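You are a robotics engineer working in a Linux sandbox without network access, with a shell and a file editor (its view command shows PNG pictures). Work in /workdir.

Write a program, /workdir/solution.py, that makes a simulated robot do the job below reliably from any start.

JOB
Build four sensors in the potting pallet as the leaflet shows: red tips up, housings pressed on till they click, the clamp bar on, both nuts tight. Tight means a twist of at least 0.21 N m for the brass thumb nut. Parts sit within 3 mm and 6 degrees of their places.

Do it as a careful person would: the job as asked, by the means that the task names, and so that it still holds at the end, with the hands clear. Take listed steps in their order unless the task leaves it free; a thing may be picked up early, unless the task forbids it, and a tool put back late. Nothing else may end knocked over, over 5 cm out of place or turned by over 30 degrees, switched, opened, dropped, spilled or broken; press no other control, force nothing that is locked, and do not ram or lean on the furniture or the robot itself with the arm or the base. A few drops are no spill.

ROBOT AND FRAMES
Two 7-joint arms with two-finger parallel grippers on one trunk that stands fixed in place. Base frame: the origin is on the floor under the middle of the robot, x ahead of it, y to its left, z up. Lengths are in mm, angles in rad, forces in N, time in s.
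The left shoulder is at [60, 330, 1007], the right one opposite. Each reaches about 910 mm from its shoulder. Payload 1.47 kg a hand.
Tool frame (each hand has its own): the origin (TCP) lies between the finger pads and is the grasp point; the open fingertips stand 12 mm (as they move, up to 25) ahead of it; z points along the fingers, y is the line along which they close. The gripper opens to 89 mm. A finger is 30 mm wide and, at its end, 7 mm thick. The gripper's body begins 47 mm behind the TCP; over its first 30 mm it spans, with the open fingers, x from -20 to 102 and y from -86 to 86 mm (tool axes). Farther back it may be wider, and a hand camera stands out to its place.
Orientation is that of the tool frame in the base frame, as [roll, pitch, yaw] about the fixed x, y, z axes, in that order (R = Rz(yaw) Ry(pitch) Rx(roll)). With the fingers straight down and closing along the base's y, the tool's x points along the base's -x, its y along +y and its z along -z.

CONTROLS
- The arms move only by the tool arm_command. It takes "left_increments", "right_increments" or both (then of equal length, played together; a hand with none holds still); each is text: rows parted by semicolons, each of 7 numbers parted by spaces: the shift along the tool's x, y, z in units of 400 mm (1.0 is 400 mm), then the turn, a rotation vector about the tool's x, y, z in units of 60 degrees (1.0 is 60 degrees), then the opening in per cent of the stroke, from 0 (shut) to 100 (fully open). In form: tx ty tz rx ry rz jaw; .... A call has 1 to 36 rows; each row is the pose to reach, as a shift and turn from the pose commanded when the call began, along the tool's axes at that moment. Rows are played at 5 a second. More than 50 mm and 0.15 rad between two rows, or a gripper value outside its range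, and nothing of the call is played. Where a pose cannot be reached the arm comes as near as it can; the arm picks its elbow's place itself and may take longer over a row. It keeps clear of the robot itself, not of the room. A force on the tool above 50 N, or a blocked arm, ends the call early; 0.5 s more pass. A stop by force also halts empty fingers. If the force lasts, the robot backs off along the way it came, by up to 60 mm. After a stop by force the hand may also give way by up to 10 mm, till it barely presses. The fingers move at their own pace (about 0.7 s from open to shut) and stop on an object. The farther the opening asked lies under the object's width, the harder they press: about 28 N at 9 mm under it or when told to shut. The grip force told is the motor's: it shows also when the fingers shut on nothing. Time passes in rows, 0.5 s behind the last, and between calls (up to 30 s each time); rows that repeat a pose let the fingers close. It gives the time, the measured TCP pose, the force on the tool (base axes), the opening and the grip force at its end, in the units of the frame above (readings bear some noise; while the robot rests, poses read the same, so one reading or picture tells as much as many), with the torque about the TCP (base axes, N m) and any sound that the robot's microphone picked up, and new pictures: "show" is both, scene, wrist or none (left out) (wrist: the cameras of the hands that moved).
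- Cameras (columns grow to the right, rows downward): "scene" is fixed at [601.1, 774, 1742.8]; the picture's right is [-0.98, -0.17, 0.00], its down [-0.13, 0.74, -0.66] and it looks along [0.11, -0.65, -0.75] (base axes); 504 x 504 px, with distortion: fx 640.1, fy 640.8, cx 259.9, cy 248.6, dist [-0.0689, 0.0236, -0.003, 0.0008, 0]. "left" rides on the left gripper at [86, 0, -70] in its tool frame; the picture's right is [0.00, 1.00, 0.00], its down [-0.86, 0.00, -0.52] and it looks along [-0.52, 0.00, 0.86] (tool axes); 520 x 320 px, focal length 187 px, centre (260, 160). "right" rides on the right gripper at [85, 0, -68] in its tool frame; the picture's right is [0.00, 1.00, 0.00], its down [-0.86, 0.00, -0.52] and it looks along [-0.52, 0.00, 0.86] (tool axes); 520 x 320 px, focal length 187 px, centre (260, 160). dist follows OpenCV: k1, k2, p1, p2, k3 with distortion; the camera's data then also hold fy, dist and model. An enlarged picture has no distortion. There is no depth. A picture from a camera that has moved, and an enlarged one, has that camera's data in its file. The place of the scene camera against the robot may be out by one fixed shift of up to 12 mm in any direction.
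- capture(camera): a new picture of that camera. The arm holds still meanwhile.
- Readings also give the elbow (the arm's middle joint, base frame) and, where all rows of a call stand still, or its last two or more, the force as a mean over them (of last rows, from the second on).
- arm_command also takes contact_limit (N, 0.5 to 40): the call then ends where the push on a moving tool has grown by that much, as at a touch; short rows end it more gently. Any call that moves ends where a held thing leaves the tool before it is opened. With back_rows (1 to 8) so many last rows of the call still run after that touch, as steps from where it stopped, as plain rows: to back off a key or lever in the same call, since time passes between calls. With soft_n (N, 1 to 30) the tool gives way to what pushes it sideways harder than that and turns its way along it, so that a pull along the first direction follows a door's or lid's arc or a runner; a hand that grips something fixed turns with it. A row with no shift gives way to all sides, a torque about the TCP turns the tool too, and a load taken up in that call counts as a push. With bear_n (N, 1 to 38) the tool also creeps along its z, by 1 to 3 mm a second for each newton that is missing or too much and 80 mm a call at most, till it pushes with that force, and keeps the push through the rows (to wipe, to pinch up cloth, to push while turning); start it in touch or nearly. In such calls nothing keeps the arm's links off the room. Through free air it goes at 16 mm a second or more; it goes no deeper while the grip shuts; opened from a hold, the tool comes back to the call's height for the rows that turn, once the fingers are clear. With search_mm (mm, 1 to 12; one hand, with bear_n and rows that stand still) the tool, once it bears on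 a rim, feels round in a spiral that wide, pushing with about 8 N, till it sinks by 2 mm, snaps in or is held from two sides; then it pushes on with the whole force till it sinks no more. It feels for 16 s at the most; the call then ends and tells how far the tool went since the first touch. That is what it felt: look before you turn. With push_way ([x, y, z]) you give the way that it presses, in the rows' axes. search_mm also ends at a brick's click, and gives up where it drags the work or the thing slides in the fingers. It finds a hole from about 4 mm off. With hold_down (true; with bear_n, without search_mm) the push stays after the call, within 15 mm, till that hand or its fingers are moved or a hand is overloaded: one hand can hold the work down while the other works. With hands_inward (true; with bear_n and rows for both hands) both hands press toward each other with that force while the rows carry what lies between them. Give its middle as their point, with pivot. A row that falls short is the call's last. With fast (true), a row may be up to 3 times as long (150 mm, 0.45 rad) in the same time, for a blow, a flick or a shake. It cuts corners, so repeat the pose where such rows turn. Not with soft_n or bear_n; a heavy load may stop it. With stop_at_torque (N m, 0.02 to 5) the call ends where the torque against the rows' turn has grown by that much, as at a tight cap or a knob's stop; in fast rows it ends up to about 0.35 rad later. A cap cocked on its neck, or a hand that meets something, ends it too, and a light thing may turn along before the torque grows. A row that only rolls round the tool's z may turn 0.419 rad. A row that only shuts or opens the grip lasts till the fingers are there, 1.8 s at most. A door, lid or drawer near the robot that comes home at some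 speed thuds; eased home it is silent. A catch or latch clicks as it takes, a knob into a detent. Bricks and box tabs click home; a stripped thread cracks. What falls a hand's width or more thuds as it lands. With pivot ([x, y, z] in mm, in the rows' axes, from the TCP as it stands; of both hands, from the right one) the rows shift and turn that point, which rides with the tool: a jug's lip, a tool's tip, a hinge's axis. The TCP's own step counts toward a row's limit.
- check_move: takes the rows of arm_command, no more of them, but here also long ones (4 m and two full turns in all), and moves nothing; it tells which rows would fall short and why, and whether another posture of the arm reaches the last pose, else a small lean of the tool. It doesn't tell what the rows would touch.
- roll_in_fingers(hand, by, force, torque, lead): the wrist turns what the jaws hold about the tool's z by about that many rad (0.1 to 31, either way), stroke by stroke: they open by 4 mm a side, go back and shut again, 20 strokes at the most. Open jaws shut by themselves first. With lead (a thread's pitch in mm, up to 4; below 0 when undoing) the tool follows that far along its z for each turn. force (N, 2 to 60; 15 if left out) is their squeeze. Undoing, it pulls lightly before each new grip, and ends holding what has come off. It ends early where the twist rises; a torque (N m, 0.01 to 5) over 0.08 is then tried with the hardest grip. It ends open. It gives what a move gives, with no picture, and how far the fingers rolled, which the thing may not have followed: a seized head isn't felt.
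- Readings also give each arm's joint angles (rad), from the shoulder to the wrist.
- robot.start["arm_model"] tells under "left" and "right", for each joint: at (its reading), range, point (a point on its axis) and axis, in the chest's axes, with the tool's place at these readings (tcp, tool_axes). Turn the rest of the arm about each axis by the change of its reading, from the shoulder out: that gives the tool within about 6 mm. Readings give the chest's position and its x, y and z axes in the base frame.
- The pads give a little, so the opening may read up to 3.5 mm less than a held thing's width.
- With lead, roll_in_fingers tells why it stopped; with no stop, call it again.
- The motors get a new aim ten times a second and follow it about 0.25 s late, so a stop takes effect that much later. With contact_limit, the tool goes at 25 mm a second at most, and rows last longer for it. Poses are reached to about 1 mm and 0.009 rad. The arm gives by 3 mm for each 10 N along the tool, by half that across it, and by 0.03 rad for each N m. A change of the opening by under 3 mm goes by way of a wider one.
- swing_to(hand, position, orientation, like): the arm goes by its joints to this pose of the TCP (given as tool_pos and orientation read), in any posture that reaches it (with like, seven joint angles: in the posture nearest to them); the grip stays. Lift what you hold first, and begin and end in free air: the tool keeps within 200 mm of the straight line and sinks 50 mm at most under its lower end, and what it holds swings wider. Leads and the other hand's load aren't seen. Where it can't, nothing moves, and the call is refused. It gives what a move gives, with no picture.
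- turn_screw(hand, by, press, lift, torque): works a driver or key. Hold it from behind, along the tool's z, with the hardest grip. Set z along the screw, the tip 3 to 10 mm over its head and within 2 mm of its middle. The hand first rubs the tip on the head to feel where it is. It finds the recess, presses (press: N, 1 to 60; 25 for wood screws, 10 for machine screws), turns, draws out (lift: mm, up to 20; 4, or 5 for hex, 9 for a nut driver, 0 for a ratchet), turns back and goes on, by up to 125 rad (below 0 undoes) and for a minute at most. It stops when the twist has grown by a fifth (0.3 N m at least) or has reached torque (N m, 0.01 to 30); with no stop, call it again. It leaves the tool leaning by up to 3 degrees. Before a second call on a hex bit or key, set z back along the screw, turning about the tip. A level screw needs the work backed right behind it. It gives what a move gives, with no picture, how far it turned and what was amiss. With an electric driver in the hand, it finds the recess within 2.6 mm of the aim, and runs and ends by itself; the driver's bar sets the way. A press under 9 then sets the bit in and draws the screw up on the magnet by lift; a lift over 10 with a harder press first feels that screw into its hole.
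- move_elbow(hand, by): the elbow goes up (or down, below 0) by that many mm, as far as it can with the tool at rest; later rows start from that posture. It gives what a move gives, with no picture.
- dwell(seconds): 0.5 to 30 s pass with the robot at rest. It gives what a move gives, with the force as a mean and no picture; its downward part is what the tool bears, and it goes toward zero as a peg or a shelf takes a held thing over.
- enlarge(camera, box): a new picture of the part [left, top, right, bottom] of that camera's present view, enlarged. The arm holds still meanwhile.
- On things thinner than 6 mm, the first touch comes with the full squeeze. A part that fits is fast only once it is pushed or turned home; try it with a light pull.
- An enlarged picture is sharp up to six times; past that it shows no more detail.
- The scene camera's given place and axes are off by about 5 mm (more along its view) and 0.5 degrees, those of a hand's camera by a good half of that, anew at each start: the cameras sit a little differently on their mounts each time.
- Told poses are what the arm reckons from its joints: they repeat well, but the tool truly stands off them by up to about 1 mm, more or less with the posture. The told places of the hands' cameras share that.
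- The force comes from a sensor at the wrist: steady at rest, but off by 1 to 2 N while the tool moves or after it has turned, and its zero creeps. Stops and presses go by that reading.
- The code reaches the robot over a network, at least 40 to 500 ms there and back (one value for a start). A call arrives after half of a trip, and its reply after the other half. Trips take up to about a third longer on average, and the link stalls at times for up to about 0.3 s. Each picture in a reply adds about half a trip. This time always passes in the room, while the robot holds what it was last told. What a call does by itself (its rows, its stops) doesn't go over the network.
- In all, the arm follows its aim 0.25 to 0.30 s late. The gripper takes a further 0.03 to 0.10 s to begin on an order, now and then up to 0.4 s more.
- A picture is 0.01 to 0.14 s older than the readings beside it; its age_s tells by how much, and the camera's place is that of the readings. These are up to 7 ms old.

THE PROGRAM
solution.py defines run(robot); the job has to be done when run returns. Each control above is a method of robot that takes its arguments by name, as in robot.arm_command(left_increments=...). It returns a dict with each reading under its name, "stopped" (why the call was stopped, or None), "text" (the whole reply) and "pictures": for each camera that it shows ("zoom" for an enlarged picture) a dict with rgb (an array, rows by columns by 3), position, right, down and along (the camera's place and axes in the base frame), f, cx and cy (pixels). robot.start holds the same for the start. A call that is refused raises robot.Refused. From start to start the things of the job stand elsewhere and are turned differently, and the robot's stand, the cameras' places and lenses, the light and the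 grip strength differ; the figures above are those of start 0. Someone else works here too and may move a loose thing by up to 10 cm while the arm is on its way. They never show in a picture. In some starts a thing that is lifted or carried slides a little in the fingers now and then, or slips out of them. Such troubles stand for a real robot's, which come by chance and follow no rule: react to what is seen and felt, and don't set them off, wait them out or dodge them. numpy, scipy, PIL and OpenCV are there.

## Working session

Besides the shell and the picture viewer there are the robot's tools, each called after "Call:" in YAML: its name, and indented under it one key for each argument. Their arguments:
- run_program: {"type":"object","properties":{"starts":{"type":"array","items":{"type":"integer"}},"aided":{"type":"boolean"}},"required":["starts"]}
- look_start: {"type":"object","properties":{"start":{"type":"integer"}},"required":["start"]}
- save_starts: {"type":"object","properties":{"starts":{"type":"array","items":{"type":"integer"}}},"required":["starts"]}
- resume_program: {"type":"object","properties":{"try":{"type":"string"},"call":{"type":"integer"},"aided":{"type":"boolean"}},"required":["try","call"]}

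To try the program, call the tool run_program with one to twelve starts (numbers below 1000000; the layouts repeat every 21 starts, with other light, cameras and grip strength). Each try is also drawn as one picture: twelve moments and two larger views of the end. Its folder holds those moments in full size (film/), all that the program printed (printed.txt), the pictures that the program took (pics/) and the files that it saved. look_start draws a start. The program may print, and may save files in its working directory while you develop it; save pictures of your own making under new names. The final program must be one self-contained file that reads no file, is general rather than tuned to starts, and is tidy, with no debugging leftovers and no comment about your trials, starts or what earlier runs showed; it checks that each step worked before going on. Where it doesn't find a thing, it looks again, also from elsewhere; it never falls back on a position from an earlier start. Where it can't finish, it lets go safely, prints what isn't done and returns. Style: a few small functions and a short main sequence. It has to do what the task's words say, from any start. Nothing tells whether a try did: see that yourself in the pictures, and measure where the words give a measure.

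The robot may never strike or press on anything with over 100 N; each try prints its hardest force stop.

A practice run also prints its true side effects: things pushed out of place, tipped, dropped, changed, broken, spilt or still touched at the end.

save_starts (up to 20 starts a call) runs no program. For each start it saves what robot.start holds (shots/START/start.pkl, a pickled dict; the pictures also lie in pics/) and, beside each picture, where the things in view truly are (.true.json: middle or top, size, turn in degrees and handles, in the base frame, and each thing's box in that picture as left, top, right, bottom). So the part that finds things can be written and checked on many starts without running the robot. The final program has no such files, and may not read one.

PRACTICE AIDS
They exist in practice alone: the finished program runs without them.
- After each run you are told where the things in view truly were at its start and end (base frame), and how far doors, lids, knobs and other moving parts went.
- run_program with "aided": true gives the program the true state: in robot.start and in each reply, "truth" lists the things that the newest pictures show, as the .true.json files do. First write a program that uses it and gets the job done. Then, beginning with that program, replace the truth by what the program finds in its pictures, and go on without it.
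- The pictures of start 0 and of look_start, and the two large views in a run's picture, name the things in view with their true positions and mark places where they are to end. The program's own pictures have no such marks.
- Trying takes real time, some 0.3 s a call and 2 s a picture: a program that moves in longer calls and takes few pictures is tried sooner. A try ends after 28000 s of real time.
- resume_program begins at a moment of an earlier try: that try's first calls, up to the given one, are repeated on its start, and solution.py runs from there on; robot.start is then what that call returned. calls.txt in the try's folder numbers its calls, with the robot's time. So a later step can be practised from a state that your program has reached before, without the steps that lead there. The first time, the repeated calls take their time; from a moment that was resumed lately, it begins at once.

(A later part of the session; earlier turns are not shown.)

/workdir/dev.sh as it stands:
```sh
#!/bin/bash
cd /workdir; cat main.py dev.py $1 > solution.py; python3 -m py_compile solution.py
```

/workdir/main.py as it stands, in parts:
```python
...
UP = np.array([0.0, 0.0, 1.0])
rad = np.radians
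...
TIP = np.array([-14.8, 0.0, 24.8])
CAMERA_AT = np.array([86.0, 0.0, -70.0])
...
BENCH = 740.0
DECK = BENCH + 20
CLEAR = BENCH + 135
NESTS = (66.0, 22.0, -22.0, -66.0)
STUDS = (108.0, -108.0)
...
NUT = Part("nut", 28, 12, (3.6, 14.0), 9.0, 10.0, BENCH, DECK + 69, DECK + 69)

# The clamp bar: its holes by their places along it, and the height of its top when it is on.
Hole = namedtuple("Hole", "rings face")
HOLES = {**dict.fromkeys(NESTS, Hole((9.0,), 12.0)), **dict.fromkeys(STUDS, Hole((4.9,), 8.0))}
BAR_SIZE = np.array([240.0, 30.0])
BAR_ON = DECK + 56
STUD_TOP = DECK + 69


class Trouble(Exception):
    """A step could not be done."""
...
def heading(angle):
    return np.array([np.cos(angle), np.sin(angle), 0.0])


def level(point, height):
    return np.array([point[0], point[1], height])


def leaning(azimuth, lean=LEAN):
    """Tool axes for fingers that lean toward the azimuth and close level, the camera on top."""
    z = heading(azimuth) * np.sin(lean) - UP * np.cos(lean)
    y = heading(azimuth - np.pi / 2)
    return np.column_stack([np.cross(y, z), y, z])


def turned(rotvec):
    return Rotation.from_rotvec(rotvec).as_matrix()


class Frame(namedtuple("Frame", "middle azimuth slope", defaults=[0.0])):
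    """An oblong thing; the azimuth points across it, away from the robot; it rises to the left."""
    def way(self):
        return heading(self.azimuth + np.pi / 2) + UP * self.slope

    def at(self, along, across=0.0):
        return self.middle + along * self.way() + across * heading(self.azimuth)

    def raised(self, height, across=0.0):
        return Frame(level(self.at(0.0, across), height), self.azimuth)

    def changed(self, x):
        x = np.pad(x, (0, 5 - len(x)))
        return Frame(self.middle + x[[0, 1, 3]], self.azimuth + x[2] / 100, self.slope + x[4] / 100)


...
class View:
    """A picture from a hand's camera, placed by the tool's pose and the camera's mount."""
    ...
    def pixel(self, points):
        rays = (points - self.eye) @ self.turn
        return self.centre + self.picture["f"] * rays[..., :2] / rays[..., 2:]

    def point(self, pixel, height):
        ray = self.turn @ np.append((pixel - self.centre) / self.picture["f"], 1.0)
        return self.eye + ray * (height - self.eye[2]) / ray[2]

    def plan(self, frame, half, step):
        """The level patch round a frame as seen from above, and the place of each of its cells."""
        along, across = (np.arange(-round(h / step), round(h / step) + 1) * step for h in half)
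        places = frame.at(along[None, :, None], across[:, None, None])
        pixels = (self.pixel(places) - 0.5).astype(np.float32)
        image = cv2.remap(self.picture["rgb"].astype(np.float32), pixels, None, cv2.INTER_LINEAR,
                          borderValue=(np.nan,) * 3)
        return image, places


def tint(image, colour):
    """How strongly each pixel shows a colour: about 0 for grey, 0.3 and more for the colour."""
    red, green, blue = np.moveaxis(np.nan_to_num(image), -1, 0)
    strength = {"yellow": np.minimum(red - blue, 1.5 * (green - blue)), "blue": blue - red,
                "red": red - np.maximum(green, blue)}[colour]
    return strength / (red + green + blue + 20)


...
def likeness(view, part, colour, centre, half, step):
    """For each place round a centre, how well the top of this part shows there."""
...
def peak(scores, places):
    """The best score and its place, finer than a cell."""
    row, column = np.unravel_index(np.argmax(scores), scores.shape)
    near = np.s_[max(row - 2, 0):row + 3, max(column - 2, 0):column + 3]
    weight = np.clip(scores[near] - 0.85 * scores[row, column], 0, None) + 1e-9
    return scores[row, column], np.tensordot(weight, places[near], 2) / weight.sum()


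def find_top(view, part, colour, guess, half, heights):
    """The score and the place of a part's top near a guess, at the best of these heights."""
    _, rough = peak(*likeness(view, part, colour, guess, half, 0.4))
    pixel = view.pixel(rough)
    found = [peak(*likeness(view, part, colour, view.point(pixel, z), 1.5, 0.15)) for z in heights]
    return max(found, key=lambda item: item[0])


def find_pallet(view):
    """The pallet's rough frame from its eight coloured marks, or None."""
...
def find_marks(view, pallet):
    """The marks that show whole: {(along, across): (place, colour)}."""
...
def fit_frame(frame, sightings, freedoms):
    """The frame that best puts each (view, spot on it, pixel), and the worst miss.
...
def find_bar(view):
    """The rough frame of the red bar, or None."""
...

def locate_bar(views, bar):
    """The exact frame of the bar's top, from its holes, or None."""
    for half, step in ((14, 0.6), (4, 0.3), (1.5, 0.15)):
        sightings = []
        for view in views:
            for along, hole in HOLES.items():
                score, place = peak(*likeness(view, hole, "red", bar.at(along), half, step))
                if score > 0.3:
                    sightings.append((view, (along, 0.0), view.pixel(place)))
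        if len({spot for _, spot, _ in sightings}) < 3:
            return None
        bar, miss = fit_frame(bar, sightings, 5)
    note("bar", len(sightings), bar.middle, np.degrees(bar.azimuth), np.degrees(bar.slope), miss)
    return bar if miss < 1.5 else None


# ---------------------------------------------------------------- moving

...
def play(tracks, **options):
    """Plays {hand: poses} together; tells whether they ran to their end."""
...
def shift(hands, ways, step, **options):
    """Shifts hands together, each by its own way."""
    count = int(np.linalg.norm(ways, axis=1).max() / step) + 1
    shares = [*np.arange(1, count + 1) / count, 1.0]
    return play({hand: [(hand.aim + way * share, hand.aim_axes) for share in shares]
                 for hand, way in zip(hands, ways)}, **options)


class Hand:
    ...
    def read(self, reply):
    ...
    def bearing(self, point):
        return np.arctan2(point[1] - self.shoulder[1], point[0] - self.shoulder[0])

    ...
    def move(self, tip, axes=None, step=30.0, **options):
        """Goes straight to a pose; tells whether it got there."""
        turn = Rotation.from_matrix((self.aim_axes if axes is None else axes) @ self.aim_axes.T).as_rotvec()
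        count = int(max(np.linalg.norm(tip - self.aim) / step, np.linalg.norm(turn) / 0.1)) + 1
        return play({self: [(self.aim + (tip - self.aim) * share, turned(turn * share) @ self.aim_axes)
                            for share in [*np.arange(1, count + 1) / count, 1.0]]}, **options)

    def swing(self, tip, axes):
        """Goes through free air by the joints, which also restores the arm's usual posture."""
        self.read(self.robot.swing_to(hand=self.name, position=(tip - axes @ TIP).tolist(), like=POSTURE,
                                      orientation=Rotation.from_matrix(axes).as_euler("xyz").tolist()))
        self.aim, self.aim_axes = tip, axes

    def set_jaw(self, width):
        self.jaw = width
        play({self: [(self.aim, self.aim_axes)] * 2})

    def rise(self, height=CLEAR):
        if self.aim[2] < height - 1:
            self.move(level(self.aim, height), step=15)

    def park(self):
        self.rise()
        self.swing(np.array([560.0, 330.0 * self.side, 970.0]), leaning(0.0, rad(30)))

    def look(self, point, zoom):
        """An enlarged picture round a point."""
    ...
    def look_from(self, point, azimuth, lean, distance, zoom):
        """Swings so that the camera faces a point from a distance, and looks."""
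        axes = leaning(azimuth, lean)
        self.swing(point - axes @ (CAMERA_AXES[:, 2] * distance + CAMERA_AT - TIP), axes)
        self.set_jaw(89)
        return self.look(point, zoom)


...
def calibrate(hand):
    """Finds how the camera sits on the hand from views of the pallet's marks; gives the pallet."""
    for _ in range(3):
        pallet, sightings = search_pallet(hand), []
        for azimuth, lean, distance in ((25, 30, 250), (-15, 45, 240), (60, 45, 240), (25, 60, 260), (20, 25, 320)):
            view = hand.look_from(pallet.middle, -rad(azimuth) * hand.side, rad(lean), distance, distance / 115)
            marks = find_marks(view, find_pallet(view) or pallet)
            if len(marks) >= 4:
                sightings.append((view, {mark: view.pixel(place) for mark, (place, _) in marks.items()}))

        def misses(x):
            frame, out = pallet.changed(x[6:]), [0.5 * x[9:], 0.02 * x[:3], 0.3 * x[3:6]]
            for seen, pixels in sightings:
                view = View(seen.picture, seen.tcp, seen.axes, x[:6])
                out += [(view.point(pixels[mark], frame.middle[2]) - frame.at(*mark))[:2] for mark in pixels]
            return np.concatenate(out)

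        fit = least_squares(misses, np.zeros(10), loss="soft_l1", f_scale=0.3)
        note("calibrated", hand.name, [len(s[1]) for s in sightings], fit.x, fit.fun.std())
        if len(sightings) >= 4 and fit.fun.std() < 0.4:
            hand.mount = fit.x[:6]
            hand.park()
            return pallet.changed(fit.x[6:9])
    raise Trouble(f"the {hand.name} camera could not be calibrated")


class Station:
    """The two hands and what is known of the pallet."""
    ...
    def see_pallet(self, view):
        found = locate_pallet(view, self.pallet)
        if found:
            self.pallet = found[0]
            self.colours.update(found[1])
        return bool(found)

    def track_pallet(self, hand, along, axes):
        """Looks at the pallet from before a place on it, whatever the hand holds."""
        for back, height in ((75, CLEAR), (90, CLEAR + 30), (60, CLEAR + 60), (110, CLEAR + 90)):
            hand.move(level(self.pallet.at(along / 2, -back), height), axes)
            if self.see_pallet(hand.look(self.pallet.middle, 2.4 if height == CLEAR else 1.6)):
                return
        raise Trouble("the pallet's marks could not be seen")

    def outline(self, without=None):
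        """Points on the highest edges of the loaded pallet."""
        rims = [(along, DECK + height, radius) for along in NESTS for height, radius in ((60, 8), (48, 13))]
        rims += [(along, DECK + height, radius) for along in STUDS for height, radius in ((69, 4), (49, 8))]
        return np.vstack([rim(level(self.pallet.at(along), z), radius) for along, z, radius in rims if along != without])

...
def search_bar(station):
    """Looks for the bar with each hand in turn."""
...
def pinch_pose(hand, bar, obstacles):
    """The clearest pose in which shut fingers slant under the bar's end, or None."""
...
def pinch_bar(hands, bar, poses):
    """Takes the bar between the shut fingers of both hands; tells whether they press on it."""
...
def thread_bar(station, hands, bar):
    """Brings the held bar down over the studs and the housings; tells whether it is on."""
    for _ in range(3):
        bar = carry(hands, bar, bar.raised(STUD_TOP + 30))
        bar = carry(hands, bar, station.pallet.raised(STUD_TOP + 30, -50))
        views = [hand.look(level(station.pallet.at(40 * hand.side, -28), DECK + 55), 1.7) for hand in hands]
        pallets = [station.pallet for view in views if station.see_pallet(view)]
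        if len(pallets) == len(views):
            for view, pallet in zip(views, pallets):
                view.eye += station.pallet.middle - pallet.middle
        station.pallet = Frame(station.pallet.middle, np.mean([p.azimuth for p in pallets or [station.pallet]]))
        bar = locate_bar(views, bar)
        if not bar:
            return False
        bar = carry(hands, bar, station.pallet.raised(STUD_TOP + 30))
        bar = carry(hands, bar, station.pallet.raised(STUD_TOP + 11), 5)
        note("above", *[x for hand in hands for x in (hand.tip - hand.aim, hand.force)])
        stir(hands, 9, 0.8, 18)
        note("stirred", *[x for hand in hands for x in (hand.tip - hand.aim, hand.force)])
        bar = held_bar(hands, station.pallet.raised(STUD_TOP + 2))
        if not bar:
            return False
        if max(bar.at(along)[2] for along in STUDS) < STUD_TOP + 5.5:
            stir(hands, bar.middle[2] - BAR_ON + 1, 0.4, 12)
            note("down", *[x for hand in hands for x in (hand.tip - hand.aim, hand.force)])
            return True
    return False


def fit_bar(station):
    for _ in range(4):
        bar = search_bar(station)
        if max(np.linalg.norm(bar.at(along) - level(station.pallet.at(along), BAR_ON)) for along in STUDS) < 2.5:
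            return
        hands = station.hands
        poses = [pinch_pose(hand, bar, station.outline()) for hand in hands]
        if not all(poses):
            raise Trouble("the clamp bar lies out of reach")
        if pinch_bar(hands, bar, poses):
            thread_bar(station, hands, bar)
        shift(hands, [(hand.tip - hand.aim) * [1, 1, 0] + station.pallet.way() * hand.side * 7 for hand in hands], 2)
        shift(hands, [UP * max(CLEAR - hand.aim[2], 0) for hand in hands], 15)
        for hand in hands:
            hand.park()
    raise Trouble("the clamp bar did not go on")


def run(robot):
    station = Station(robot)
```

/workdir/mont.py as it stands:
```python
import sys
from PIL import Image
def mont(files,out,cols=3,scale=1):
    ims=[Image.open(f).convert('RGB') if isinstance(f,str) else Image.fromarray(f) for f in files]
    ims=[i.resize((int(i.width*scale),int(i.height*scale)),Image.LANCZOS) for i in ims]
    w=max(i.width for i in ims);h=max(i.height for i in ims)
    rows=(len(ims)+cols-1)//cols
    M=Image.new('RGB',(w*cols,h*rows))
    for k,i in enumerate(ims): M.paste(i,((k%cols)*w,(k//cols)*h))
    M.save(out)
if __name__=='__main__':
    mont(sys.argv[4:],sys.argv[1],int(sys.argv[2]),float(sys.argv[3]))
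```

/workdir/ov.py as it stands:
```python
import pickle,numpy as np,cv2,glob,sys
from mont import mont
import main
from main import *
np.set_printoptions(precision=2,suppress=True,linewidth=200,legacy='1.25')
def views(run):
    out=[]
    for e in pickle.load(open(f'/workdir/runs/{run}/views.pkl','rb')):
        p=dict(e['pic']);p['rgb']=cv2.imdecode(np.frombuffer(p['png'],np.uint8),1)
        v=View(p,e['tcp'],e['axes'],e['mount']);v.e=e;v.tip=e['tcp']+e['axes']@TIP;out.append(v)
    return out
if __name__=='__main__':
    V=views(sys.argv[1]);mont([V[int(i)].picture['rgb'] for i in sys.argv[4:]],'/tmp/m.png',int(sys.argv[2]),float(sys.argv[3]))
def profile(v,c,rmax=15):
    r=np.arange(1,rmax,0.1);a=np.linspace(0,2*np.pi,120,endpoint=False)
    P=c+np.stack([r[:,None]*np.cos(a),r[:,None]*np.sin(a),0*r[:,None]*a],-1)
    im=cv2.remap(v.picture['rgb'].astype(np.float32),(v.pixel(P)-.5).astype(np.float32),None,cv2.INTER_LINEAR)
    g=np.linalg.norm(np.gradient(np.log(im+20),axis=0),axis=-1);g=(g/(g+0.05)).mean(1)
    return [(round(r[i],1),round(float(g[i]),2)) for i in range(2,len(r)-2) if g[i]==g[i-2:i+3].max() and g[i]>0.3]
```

View /tmp/m.png

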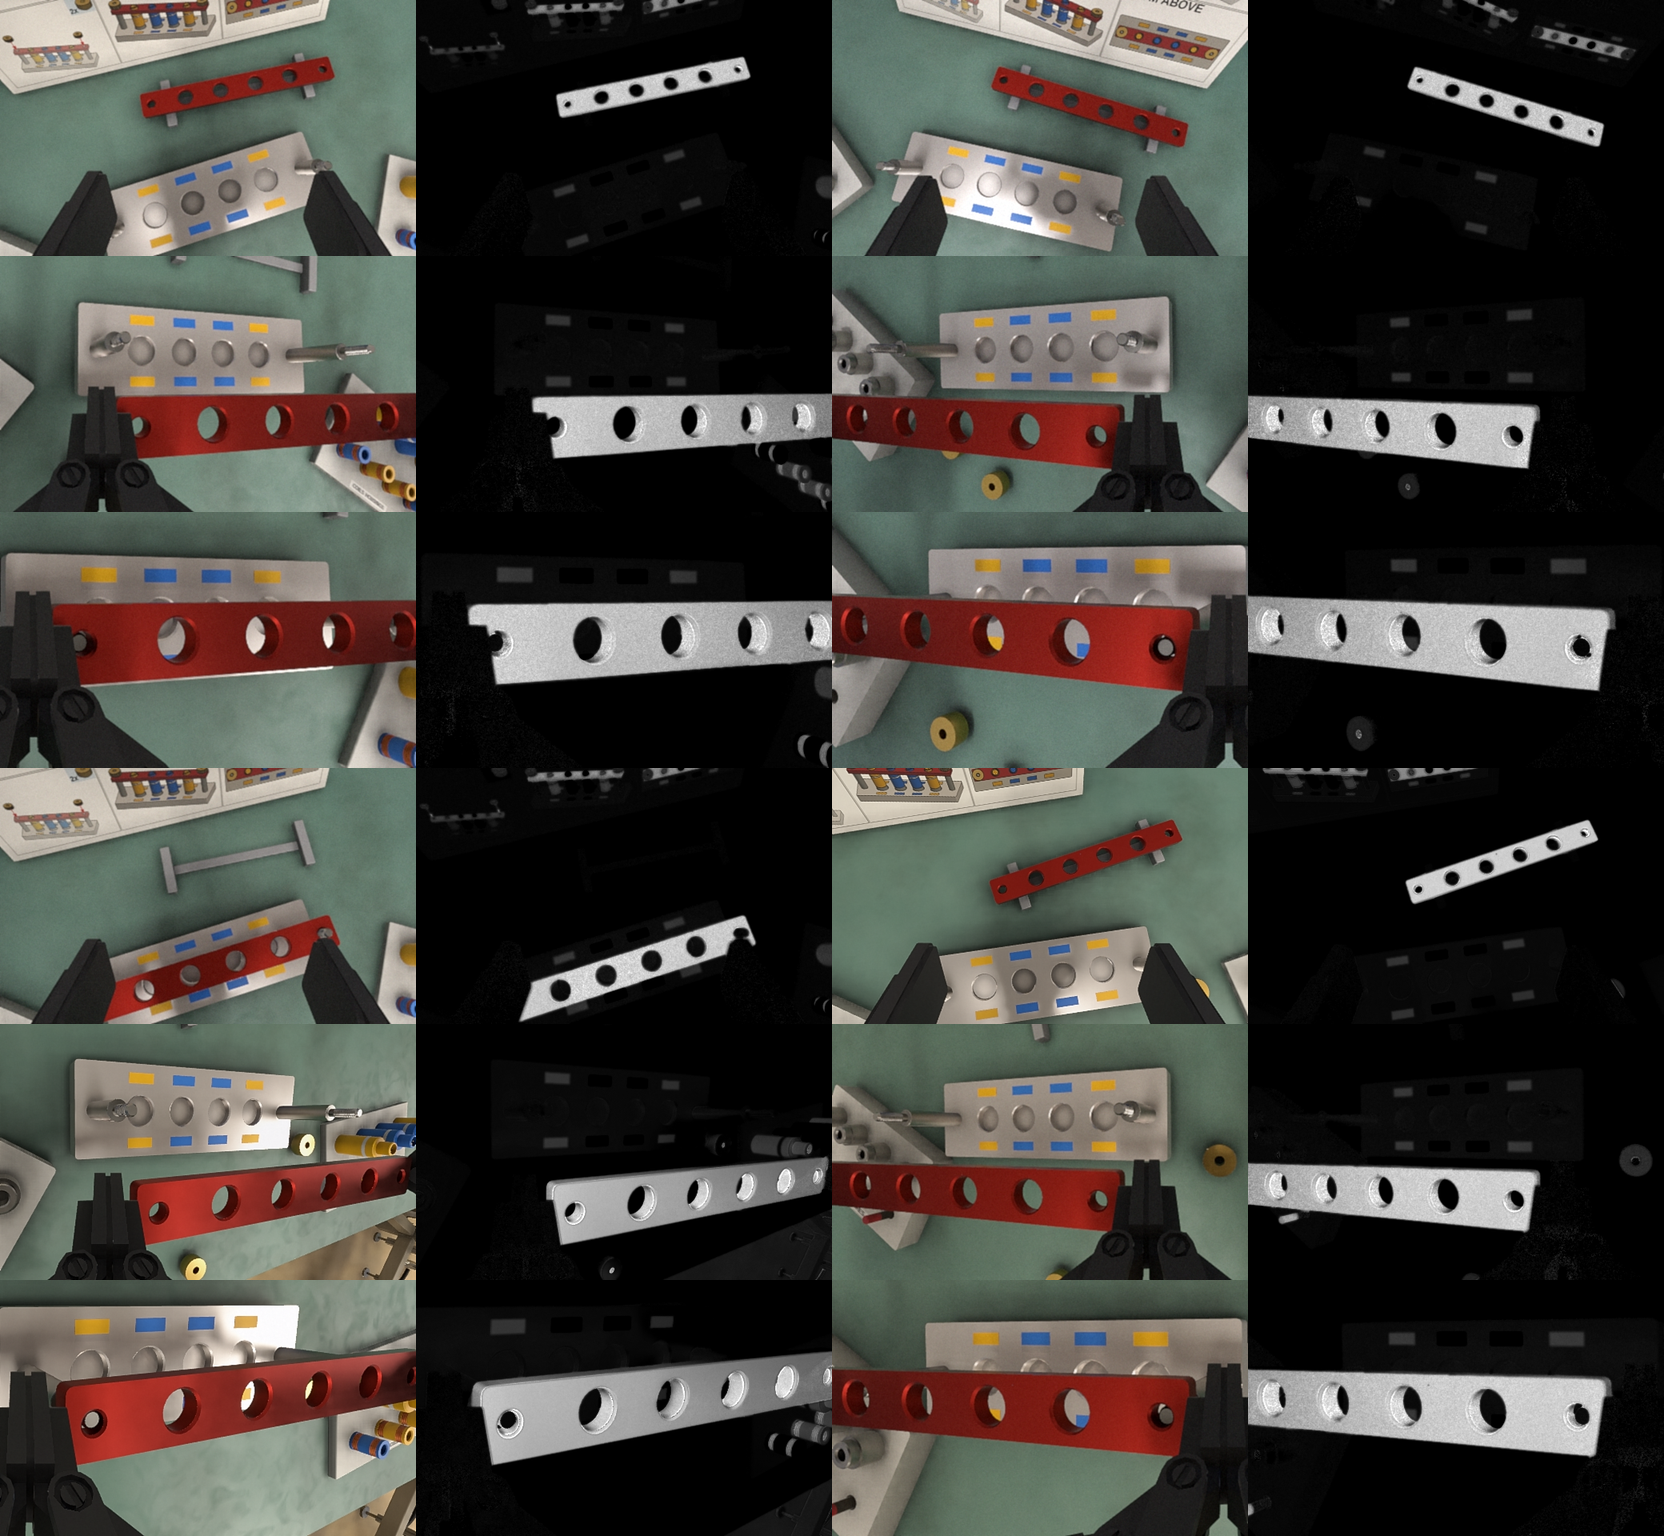

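```bash
cd /workdir && cat > a3.py <<'E'
from ov import *
import sys
for run,ids in (('013_start19',range(1,6)),('013_start19',range(7,12)),('013_start1',range(1,6))):
    V=views(run);S=[]
    for i in ids:
        v=V[i];P=find_pallet(v);m=find_marks(v,P);S.append((v,{k:v.pixel(p) for k,(p,_) in m.items()}))
    for extra in (0,1,2):
        def misses(x,show=False):
            fr=P.changed(x[6:10]);out=[0.5*x[9:10],0.02*x[:3],0.3*x[3:6],0.05*x[10:]]
            for k,(seen,px) in enumerate(S):
                pic=dict(seen.picture)
                if extra==1: pic['f']=pic['f']*(1+x[10]/100)
                view=View(pic,seen.tcp,seen.axes,x[:6])
                r=np.array([(view.point(px[m],fr.middle[2])-fr.at(*m))[:2] for m in px])
                if show: print('   ',r.mean(0),r.std(0))
                if extra==2: r=r-r.mean(0)*0.8
                out.append(r.ravel())
            return np.concatenate(out)
        f=least_squares(misses,np.zeros(11),loss='soft_l1',f_scale=.3)
        print(run,extra,f.x,f.fun.std())
        if extra==0: misses(f.x,True)
E
python3 a3.py
```

```text
013_start19 0 [ 0.11 -2.09  1.43 -0.01  0.24 -0.95  1.14  1.09  2.18  0.44 -0.  ] 0.22669443654252833
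    [-0.06 -0.1 ] [0.04 0.05]
    [-0.01 -0.07] [0.08 0.08]
    [-0.06 -0.07] [0.04 0.09]
    [0.2  0.66] [0.12 0.09]
    [-0.03 -0.06] [0.04 0.04]
013_start19 1 [-0.37 -2.09  2.18 -0.01  0.24 -0.95  1.13  1.09  2.17  0.45 -0.35] 0.22596450175457433
013_start19 2 [-0.15 -2.19  1.72 -0.02  0.3  -0.01  1.1   1.14  1.23  0.08 -0.  ] 0.07687378100645759
013_start19 0 [ 2.56  1.39 -5.28  0.03 -0.11 -0.    0.2  -1.09  1.4   0.55  0.  ] 0.07859660366767925
    [-0.07 -0.14] [0.04 0.05]
    [0.05 0.04] [0.04 0.05]
    [0.02 0.08] [0.04 0.05]
    [-0.02 -0.01] [0.02 0.05]
    [0.03 0.02] [0.07 0.04]
013_start19 1 [ 2.61  1.39 -5.36  0.03 -0.11  0.    0.2  -1.09  1.4   0.54  0.04] 0.07857453062588846
013_start19 2 [ 2.08  1.17 -5.06  0.1  -0.03  0.13  0.17 -1.1   1.26  0.12 -0.  ] 0.04739353126020904
013_start1 0 [-0.04 -1.63 -1.86 -0.32 -0.13 -0.06 -1.44  2.56 -0.07  0.09 -0.  ] 0.13402416405042128
    [-0.18 -0.32] [0.04 0.09]
    [0.03 0.09] [0.05 0.06]
    [0.1  0.07] [0.03 0.09]
    [0.   0.03] [0.03 0.06]
    [0.04 0.04] [0.07 0.06]
013_start1 1 [ 0.18 -1.63 -2.23 -0.32 -0.13 -0.07 -1.44  2.56 -0.06  0.08  0.17] 0.13405057174718094
013_start1 2 [-0.39 -1.28 -1.94 -0.2  -0.26  0.11 -1.42  2.56 -0.23  0.01 -0.  ] 0.061357599706550116
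```

```bash
cd /workdir && python3 - <<'E'
s=open('main.py').read()
def rep(a,b):
    global s
    assert s.count(a)==1,(s.count(a),a)
    s=s.replace(a,b)
rep('''# The clamp bar: its holes by their places along it, and the height of its top when it is on.
Hole = namedtuple("Hole", "rings face")
HOLES = {**dict.fromkeys(NESTS, Hole((9.0,), 12.0)), **dict.fromkeys(STUDS, Hole((4.9,), 8.0))}
BAR_SIZE = np.array([240.0, 30.0])
BAR_ON = DECK + 56
STUD_TOP = DECK + 69
''','''# The clamp bar, and the height of its top when it is on.
BAR_SIZE = np.array([240.0, 30.0])
BAR_THICKNESS = 8.0
BAR_ON = DECK + 56
STUD_TOP = DECK + 69
''')
rep('''    def plan(self, frame''','''    def align(self, seen, true):
        """Moves the camera so that a frame seen in one place lies in another."""
        spin = turned(UP * (true.azimuth - seen.azimuth))
        self.eye, self.turn = true.middle + spin @ (self.eye - seen.middle), spin @ self.turn

    def plan(self, frame''')
a=s.index('def locate_bar');b=s.index('# ---------------------------------------------------------------- moving')
s=s[:a]+'''def find_holes(view, bar):
    """What shows through the bar's holes: its middle lies half way down each hole."""
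    image, places = view.plan(bar, (150, 40), 0.25)
    red = cv2.GaussianBlur(tint(image, "red"), (0, 0), 1.5) > 0.26
    count, labels, stats, _ = cv2.connectedComponentsWithStats((~red).astype(np.uint8))
    for label in range(1, count):
        if 20 < stats[label, cv2.CC_STAT_AREA] * 0.25 ** 2 < 290:
            place = places[labels == label].mean(0)
            along = min(NESTS + STUDS, key=lambda along: np.linalg.norm(bar.at(along) - place))
            if np.linalg.norm(bar.at(along) - place) < 18:
                yield view, (along, 0.0), view.pixel(place)


def locate_bar(views, guess):
    """The exact frame of the bar's top, or None."""
    middle = guess._replace(middle=guess.middle - UP * BAR_THICKNESS / 2)
    sightings = [sighting for view in views for sighting in find_holes(view, middle)]
    if len({spot for _, spot, _ in sightings}) < 3:
        return None
    middle, miss = fit_frame(middle, sightings, 5)
    note("bar", len(sightings), middle.middle + UP * 4, np.degrees(middle.azimuth), np.degrees(middle.slope), miss)
    return middle._replace(middle=middle.middle + UP * BAR_THICKNESS / 2) if miss < 2.5 else None


def shows_bar_on(view, pallet):
    """Whether the bar's far edge runs where it does when the bar lies on the housings."""
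    image, _ = view.plan(Frame(level(pallet.at(0, 15), BAR_ON), pallet.azimuth), (100, 6), 0.25)
    widths = (tint(image, "red") > 0.26).sum(0) * 0.25 - 6
    note("bar edge", [round(float(np.median(part)), 1) for part in np.array_split(widths, 4)])
    return all(abs(np.median(part)) < 2.2 for part in np.array_split(widths, 4))


'''+s[b:]
rep('''            frame, out = pallet.changed(x[6:]), [0.5 * x[9:], 0.02 * x[:3], 0.3 * x[3:6]]
            for seen, pixels in sightings:
                view = View(seen.picture, seen.tcp, seen.axes, x[:6])
                out += [(view.point(pixels[mark], frame.middle[2]) - frame.at(*mark))[:2] for mark in pixels]
            return np.concatenate(out)
''','''            frame, out = pallet.changed(x[6:]), [0.15 * x[9:], 0.015 * x[:3], 0.12 * x[3:6]]
            for seen, pixels in sightings:
                view = View(seen.picture, seen.tcp, seen.axes, x[:6])
                off = np.array([view.point(pixels[mark], frame.middle[2]) - frame.at(*mark) for mark in pixels])
                out.append((off - 0.88 * off.mean(0))[:, :2].ravel())  # each pose of the arm has its own error
            return np.concatenate(out)
''')
rep('fit.fun.std() < 0.4','fit.fun.std() < 0.25')
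rep('''        if bar:
            return bar
    raise''','''        if bar:
            return bar.raised(DECK) if max(abs(bar.at(along)[2] - DECK) for along in STUDS) < 4 else bar
    raise''')
a=s.index('        pallets = [station.pallet for view');b=s.index('        bar = locate_bar(views, bar)\n        if not bar:')
s=s[:a]+'''        for view, pallet in [(view, station.pallet) for view in views if station.see_pallet(view)]:
            view.align(pallet, station.pallet)
'''+s[b:]
a=s.index('def fit_bar');b=s.index('def run(')
s=s[:a]+'''def bar_is_on(station, hand):
    view = hand.look_from(level(station.pallet.middle, BAR_ON), station.pallet.azimuth, rad(62), 290, 1.9)
    hand.park()
    return station.see_pallet(view) and shows_bar_on(view, station.pallet)


def fit_bar(station):
    for _ in range(4):
        bar, hands = search_bar(station), station.hands
        poses = [pinch_pose(hand, bar, station.outline()) for hand in hands]
        if not all(poses):
            raise Trouble("the clamp bar lies out of reach")
        if pinch_bar(hands, bar, poses):
            thread_bar(station, hands, bar)
        shift(hands, [(hand.tip - hand.aim) * [1, 1, 0] + station.pallet.way() * hand.side * 7 for hand in hands], 2)
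        shift(hands, [UP * max(CLEAR - hand.aim[2], 0) for hand in hands], 15)
        for hand in hands:
            hand.park()
        if bar_is_on(station, station.left):
            return
    raise Trouble("the clamp bar did not go on")


# ---------------------------------------------------------------- round parts

def survey(hand, centre):
    """Two views of the bench round a place, from its left and its right."""
    hand.rise()
    views = []
    for side in (-45, 45):
        eye = centre + [10, side, 330]
        axes = leaning(hand.bearing(centre), rad(25))
        hand.swing(eye - axes @ (CAMERA_AT - TIP), axes)
        hand.set_jaw(89)
        views.append(hand.look(centre + [15, 0, 0], 1.9))
    return views


def candidates(views, part, colour, centre, heights):
    """Tops of this part that all views agree on, the best first."""
    found = []
    for height in heights:
        maps = [likeness(view, part, colour, level(centre, height), 190, 0.6) for view in views]
        scores = np.min([cv2.dilate(score, np.ones((3, 3))) for score, _ in maps], axis=0)
        for _ in range(6):
            score, place = peak(scores, maps[0][1])
            found.append((score, place))
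            scores[np.linalg.norm(maps[0][1] - place, axis=-1) < 9] = 0
    return sorted(found, key=lambda item: -item[0])


def in_hand(hand, part, colour):
    """Where the top of the held part is, from the tip."""
    top = hand.tip + UP * part.depth
    score, place = find_top(hand.look(top, 5), part, colour, top, 9, top[2] + np.arange(-9, 4.1, 1.0))
    note("in hand", part.name, score, place - top, hand.opening)
    return place - hand.tip


def pick(hand, part, colour, guess, azimuth):
    hand.rise()
    hand.set_jaw(part.width + 22)
    hand.swing(level(guess, CLEAR), leaning(azimuth))
    hand.move(level(guess, CLEAR - 40))
    score, top = find_top(hand.look(guess, 5), part, colour, guess, 14, [guess[2]])
    note("pick", part.name, colour, score, top, top - guess)
    hand.jaw = part.width + 10
    hand.move(top + UP * 8)
    free = hand.move(top - UP * part.depth, step=4, contact_limit=6)
    hand.set_jaw(0)
    note("gripped", free, hand.opening, hand.tip - top, hand.force)
    hand.move(hand.aim + UP * 24, step=6)
    hand.rise()


'''+s[b:]
open('main.py','w').write(s)
E
python3 - <<'E'
from ov import *
def note(*w): print(*w)
main.note=note
for run,P in (('013_start1',Frame(np.array([752.8, 17.3, 760.]), rad(2.3))),('013_start19',Frame(np.array([739.4,20.5,760.]),rad(-6.6)))):
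    V=views(run)
    b=find_bar(V[12]);print(b)
    locate_bar(V[12:14],b)
    for k in ((14,16),(24,26) if run.endswith('t1') else (20,22),(34,36) if run.endswith('t1') else (26,28)):
        locate_bar(V[k[0]:k[0]+2],P.raised(859,-50))
        locate_bar(V[k[1]:k[1]+2],P.raised(831))
    print(shows_bar_on(V[18],P),shows_bar_on(V[19],P))
E
cat > t4.py <<'E'

def turn(hand, centre, angle, drop=0.0, step=0.14, **options):
    count = int(abs(angle) / step) + 1
    return play({hand: [(centre + turned(UP*angle*k) @ (hand.aim - centre) - UP*drop*k, turned(UP*angle*k) @ hand.aim_axes) for k in [*np.arange(1, count+1)/count, 1.0]]}, **options)

def twist(hand, centre):
    return (hand.torque + np.cross((hand.tcp - centre)/1000, hand.force))[2]

def trial(robot):
    st = Station(robot)
    for h in st.hands: h.park()
    for h in st.hands: st.pallet = calibrate(h)
    fit_bar(st)
    note("BAR DONE")
    h = st.left
    c = np.array([610., 30, BENCH])
    found = candidates(survey(h, c), NUT, "yellow", c, [752])
    note(found)
    g = max(found[:2], key=lambda f: f[1][1])[1]
    pick(h, NUT, "yellow", g, h.bearing(g))
    az = h.bearing(st.pallet.at(108))
    st.track_pallet(h, 108, leaning(az + rad(25)))
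    stud = st.pallet.at(108)
    h.move(level(stud, CLEAR)); h.move(level(stud, STUD_TOP + 12))
    off = in_hand(h, NUT, "yellow")
    h.move(level(stud - off, STUD_TOP + 6))
    def say(w): note(w, h.tip - h.aim, h.tip[2], h.force, h.torque, twist(h, stud), h.opening)
    say("above")
    for k in range(5):
        h.move(h.aim - UP*2, step=1); say("down")
        if h.force[2] > 2.5: break
    turn(h, stud, -rad(65), 0.3); say("turned")
    h.move(h.aim + UP*4, step=1); say("pulled")
    h.move(h.aim - UP*4, step=1); say("pushed")
    h.move(level(h.aim, h.tip[2])); h.set_jaw(38); h.move(h.aim + UP*15)
    v = h.look(level(stud, 841), 5); note(find_top(v, NUT, "yellow", level(stud, 841), 5, np.arange(826, 846, 0.5)), stud)
    note("NUT ON")
    axes = leaning(az + rad(60), rad(20))
    tip = level(stud, 819) - heading(az + rad(60)) * 5
    h.move(tip + UP*35, axes); h.move(tip, step=6)
    for k in range(45):
        h.set_jaw(0); say("shut")
        free = turn(h, stud, -rad(120), 0.4, stop_at_torque=0.25); say(f"stroke {k} {free}")
        if not free: break
        h.set_jaw(38)
        turn(h, stud, rad(120), -0.4)
        if k % 6 == 0:
            v = h.look(level(stud, 835), 4); note(find_top(v, NUT, "yellow", level(stud, 835), 8, np.arange(826, 846, 0.5))) 
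    for k in range(6):
        turn(h, stud, -rad(3)); say("more")
        if twist(h, stud) > 0.32: break
    h.set_jaw(38); say("open"); h.move(h.aim + UP*30); h.look(level(stud, 828), 4); h.park()
E
./dev.sh t4.py
```

```text
Frame(middle=array([870.64, -49.46, 760.  ]), azimuth=-0.0516781083207696, slope=0.0)
bar 12 [871.25 -49.51 760.44] -2.95451650047729 0.08357758410505506 0.4110394972847473
bar 9 [703.7   18.84 857.33] 1.961350942776956 -0.7263670611859664 0.645695180718576
bar 9 [753.12  17.69 832.15] 2.257788221027568 0.04471106183013239 0.833718951791937
bar 10 [704.87  15.29 859.76] 2.032523890138813 -0.49635368833315247 0.7240036221176069
bar 10 [752.93  17.48 832.63] 2.056732872495115 -0.01520490348057108 0.990539886850911
bar 9 [704.17  14.01 857.88] 1.9809164235409635 1.3330794581778325 0.9772535745109963
bar 9 [753.08  17.05 832.31] 2.345504292021634 0.16682638378900622 0.582966321698791
bar edge [0.0, -0.2, -0.5, -0.5]
bar edge [-0.8, -0.8, -0.8, -0.5]
True True
Frame(middle=array([858.14, -67.07, 760.  ]), azimuth=0.08826563902882217, slope=0.0)
bar 12 [857.48 -66.84 761.05] 4.626537602263812 0.37973306133830703 1.1814706260877301
bar 9 [691.52  26.6  859.46] -6.925158090949828 0.6655188351668627 1.358289818582307
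bar 9 [739.62  20.35 832.25] -6.4902337949532365 -0.45906760851224127 1.594414519860095
bar 8 [690.94  23.7  860.21] -7.593899866537111 4.043969045011893 1.5365465446075177
bar 8 [739.79  20.33 832.78] -6.87599713425372 0.05056100732622997 1.9461198036626683
bar 8 [690.82  23.95 860.44] -7.630474249756232 5.896592845610068 1.6211936356110073
bar 8 [738.92  20.65 832.08] -7.07824922113523 0.434674283618182 2.0069706885617506
bar edge [0.2, 0.0, -0.5, -1.0]
bar edge [-0.5, -0.5, -0.5, -0.5]
True True
```

Call:
run_program:
  starts: [1]

```text
start 1: the program ran to its end; ended at 374 s after 197 calls; force stops 0; side effects: none; picture: runs/014_start1/film.png
truly, at the start (base frame, mm): potting pallet middle [753.0, 17.0, 784.0], turned -88.0 degrees; sensor foot middle [782.0, 325.0, 772.0], turned -126.0 degrees; red-tipped core middle [735.0, 359.0, 765.0], turned -126.0 degrees; yellow coil middle [630.0, -221.0, 759.0], turned -121.0 degrees; sensor foot middle [756.0, 290.0, 772.0], turned -126.0 degrees; red-tipped core middle [709.0, 324.0, 765.0], turned -126.0 degrees; blue coil middle [652.0, -183.0, 759.0], turned -121.0 degrees; sensor foot middle [731.0, 254.0, 772.0], turned -126.0 degrees; red-tipped core middle [684.0, 288.0, 765.0], turned -126.0 degrees; blue coil middle [584.0, -296.0, 759.0], turned -121.0 degrees; sensor foot middle [705.0, 218.0, 772.0], turned -126.0 degrees; red-tipped core middle [658.0, 252.0, 765.0], turned -126.0 degrees; yellow coil middle [607.0, -258.0, 759.0], turned -121.0 degrees; clamp bar middle [872.0, -49.0, 756.0], turned -93.0 degrees; yellow sensor housing middle [634.0, -326.0, 773.0], turned -121.0 degrees; blue sensor housing middle [657.0, -288.0, 773.0], turned -121.0 degrees
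truly, at the end (base frame, mm): potting pallet middle [753.0, 18.0, 784.0], turned -88.0 degrees; sensor foot middle [782.0, 325.0, 772.0], turned -126.0 degrees; red-tipped core middle [735.0, 359.0, 765.0], turned -126.0 degrees; yellow coil middle [630.0, -221.0, 759.0], turned -121.0 degrees; sensor foot middle [756.0, 290.0, 772.0], turned -126.0 degrees; red-tipped core middle [709.0, 324.0, 765.0], turned -126.0 degrees; blue coil middle [652.0, -183.0, 759.0], turned -121.0 degrees; sensor foot middle [731.0, 254.0, 772.0], turned -126.0 degrees; red-tipped core middle [684.0, 288.0, 765.0], turned -126.0 degrees; blue coil middle [584.0, -296.0, 759.0], turned -121.0 degrees; sensor foot middle [705.0, 218.0, 772.0], turned -126.0 degrees; red-tipped core middle [658.0, 252.0, 765.0], turned -126.0 degrees; yellow coil middle [607.0, -258.0, 759.0], turned -121.0 degrees; clamp bar middle [752.0, 17.0, 811.0], turned -88.0 degrees; yellow sensor housing middle [634.0, -326.0, 773.0], turned -121.0 degrees; blue sensor housing middle [657.0, -288.0, 773.0], turned -121.0 degrees
```

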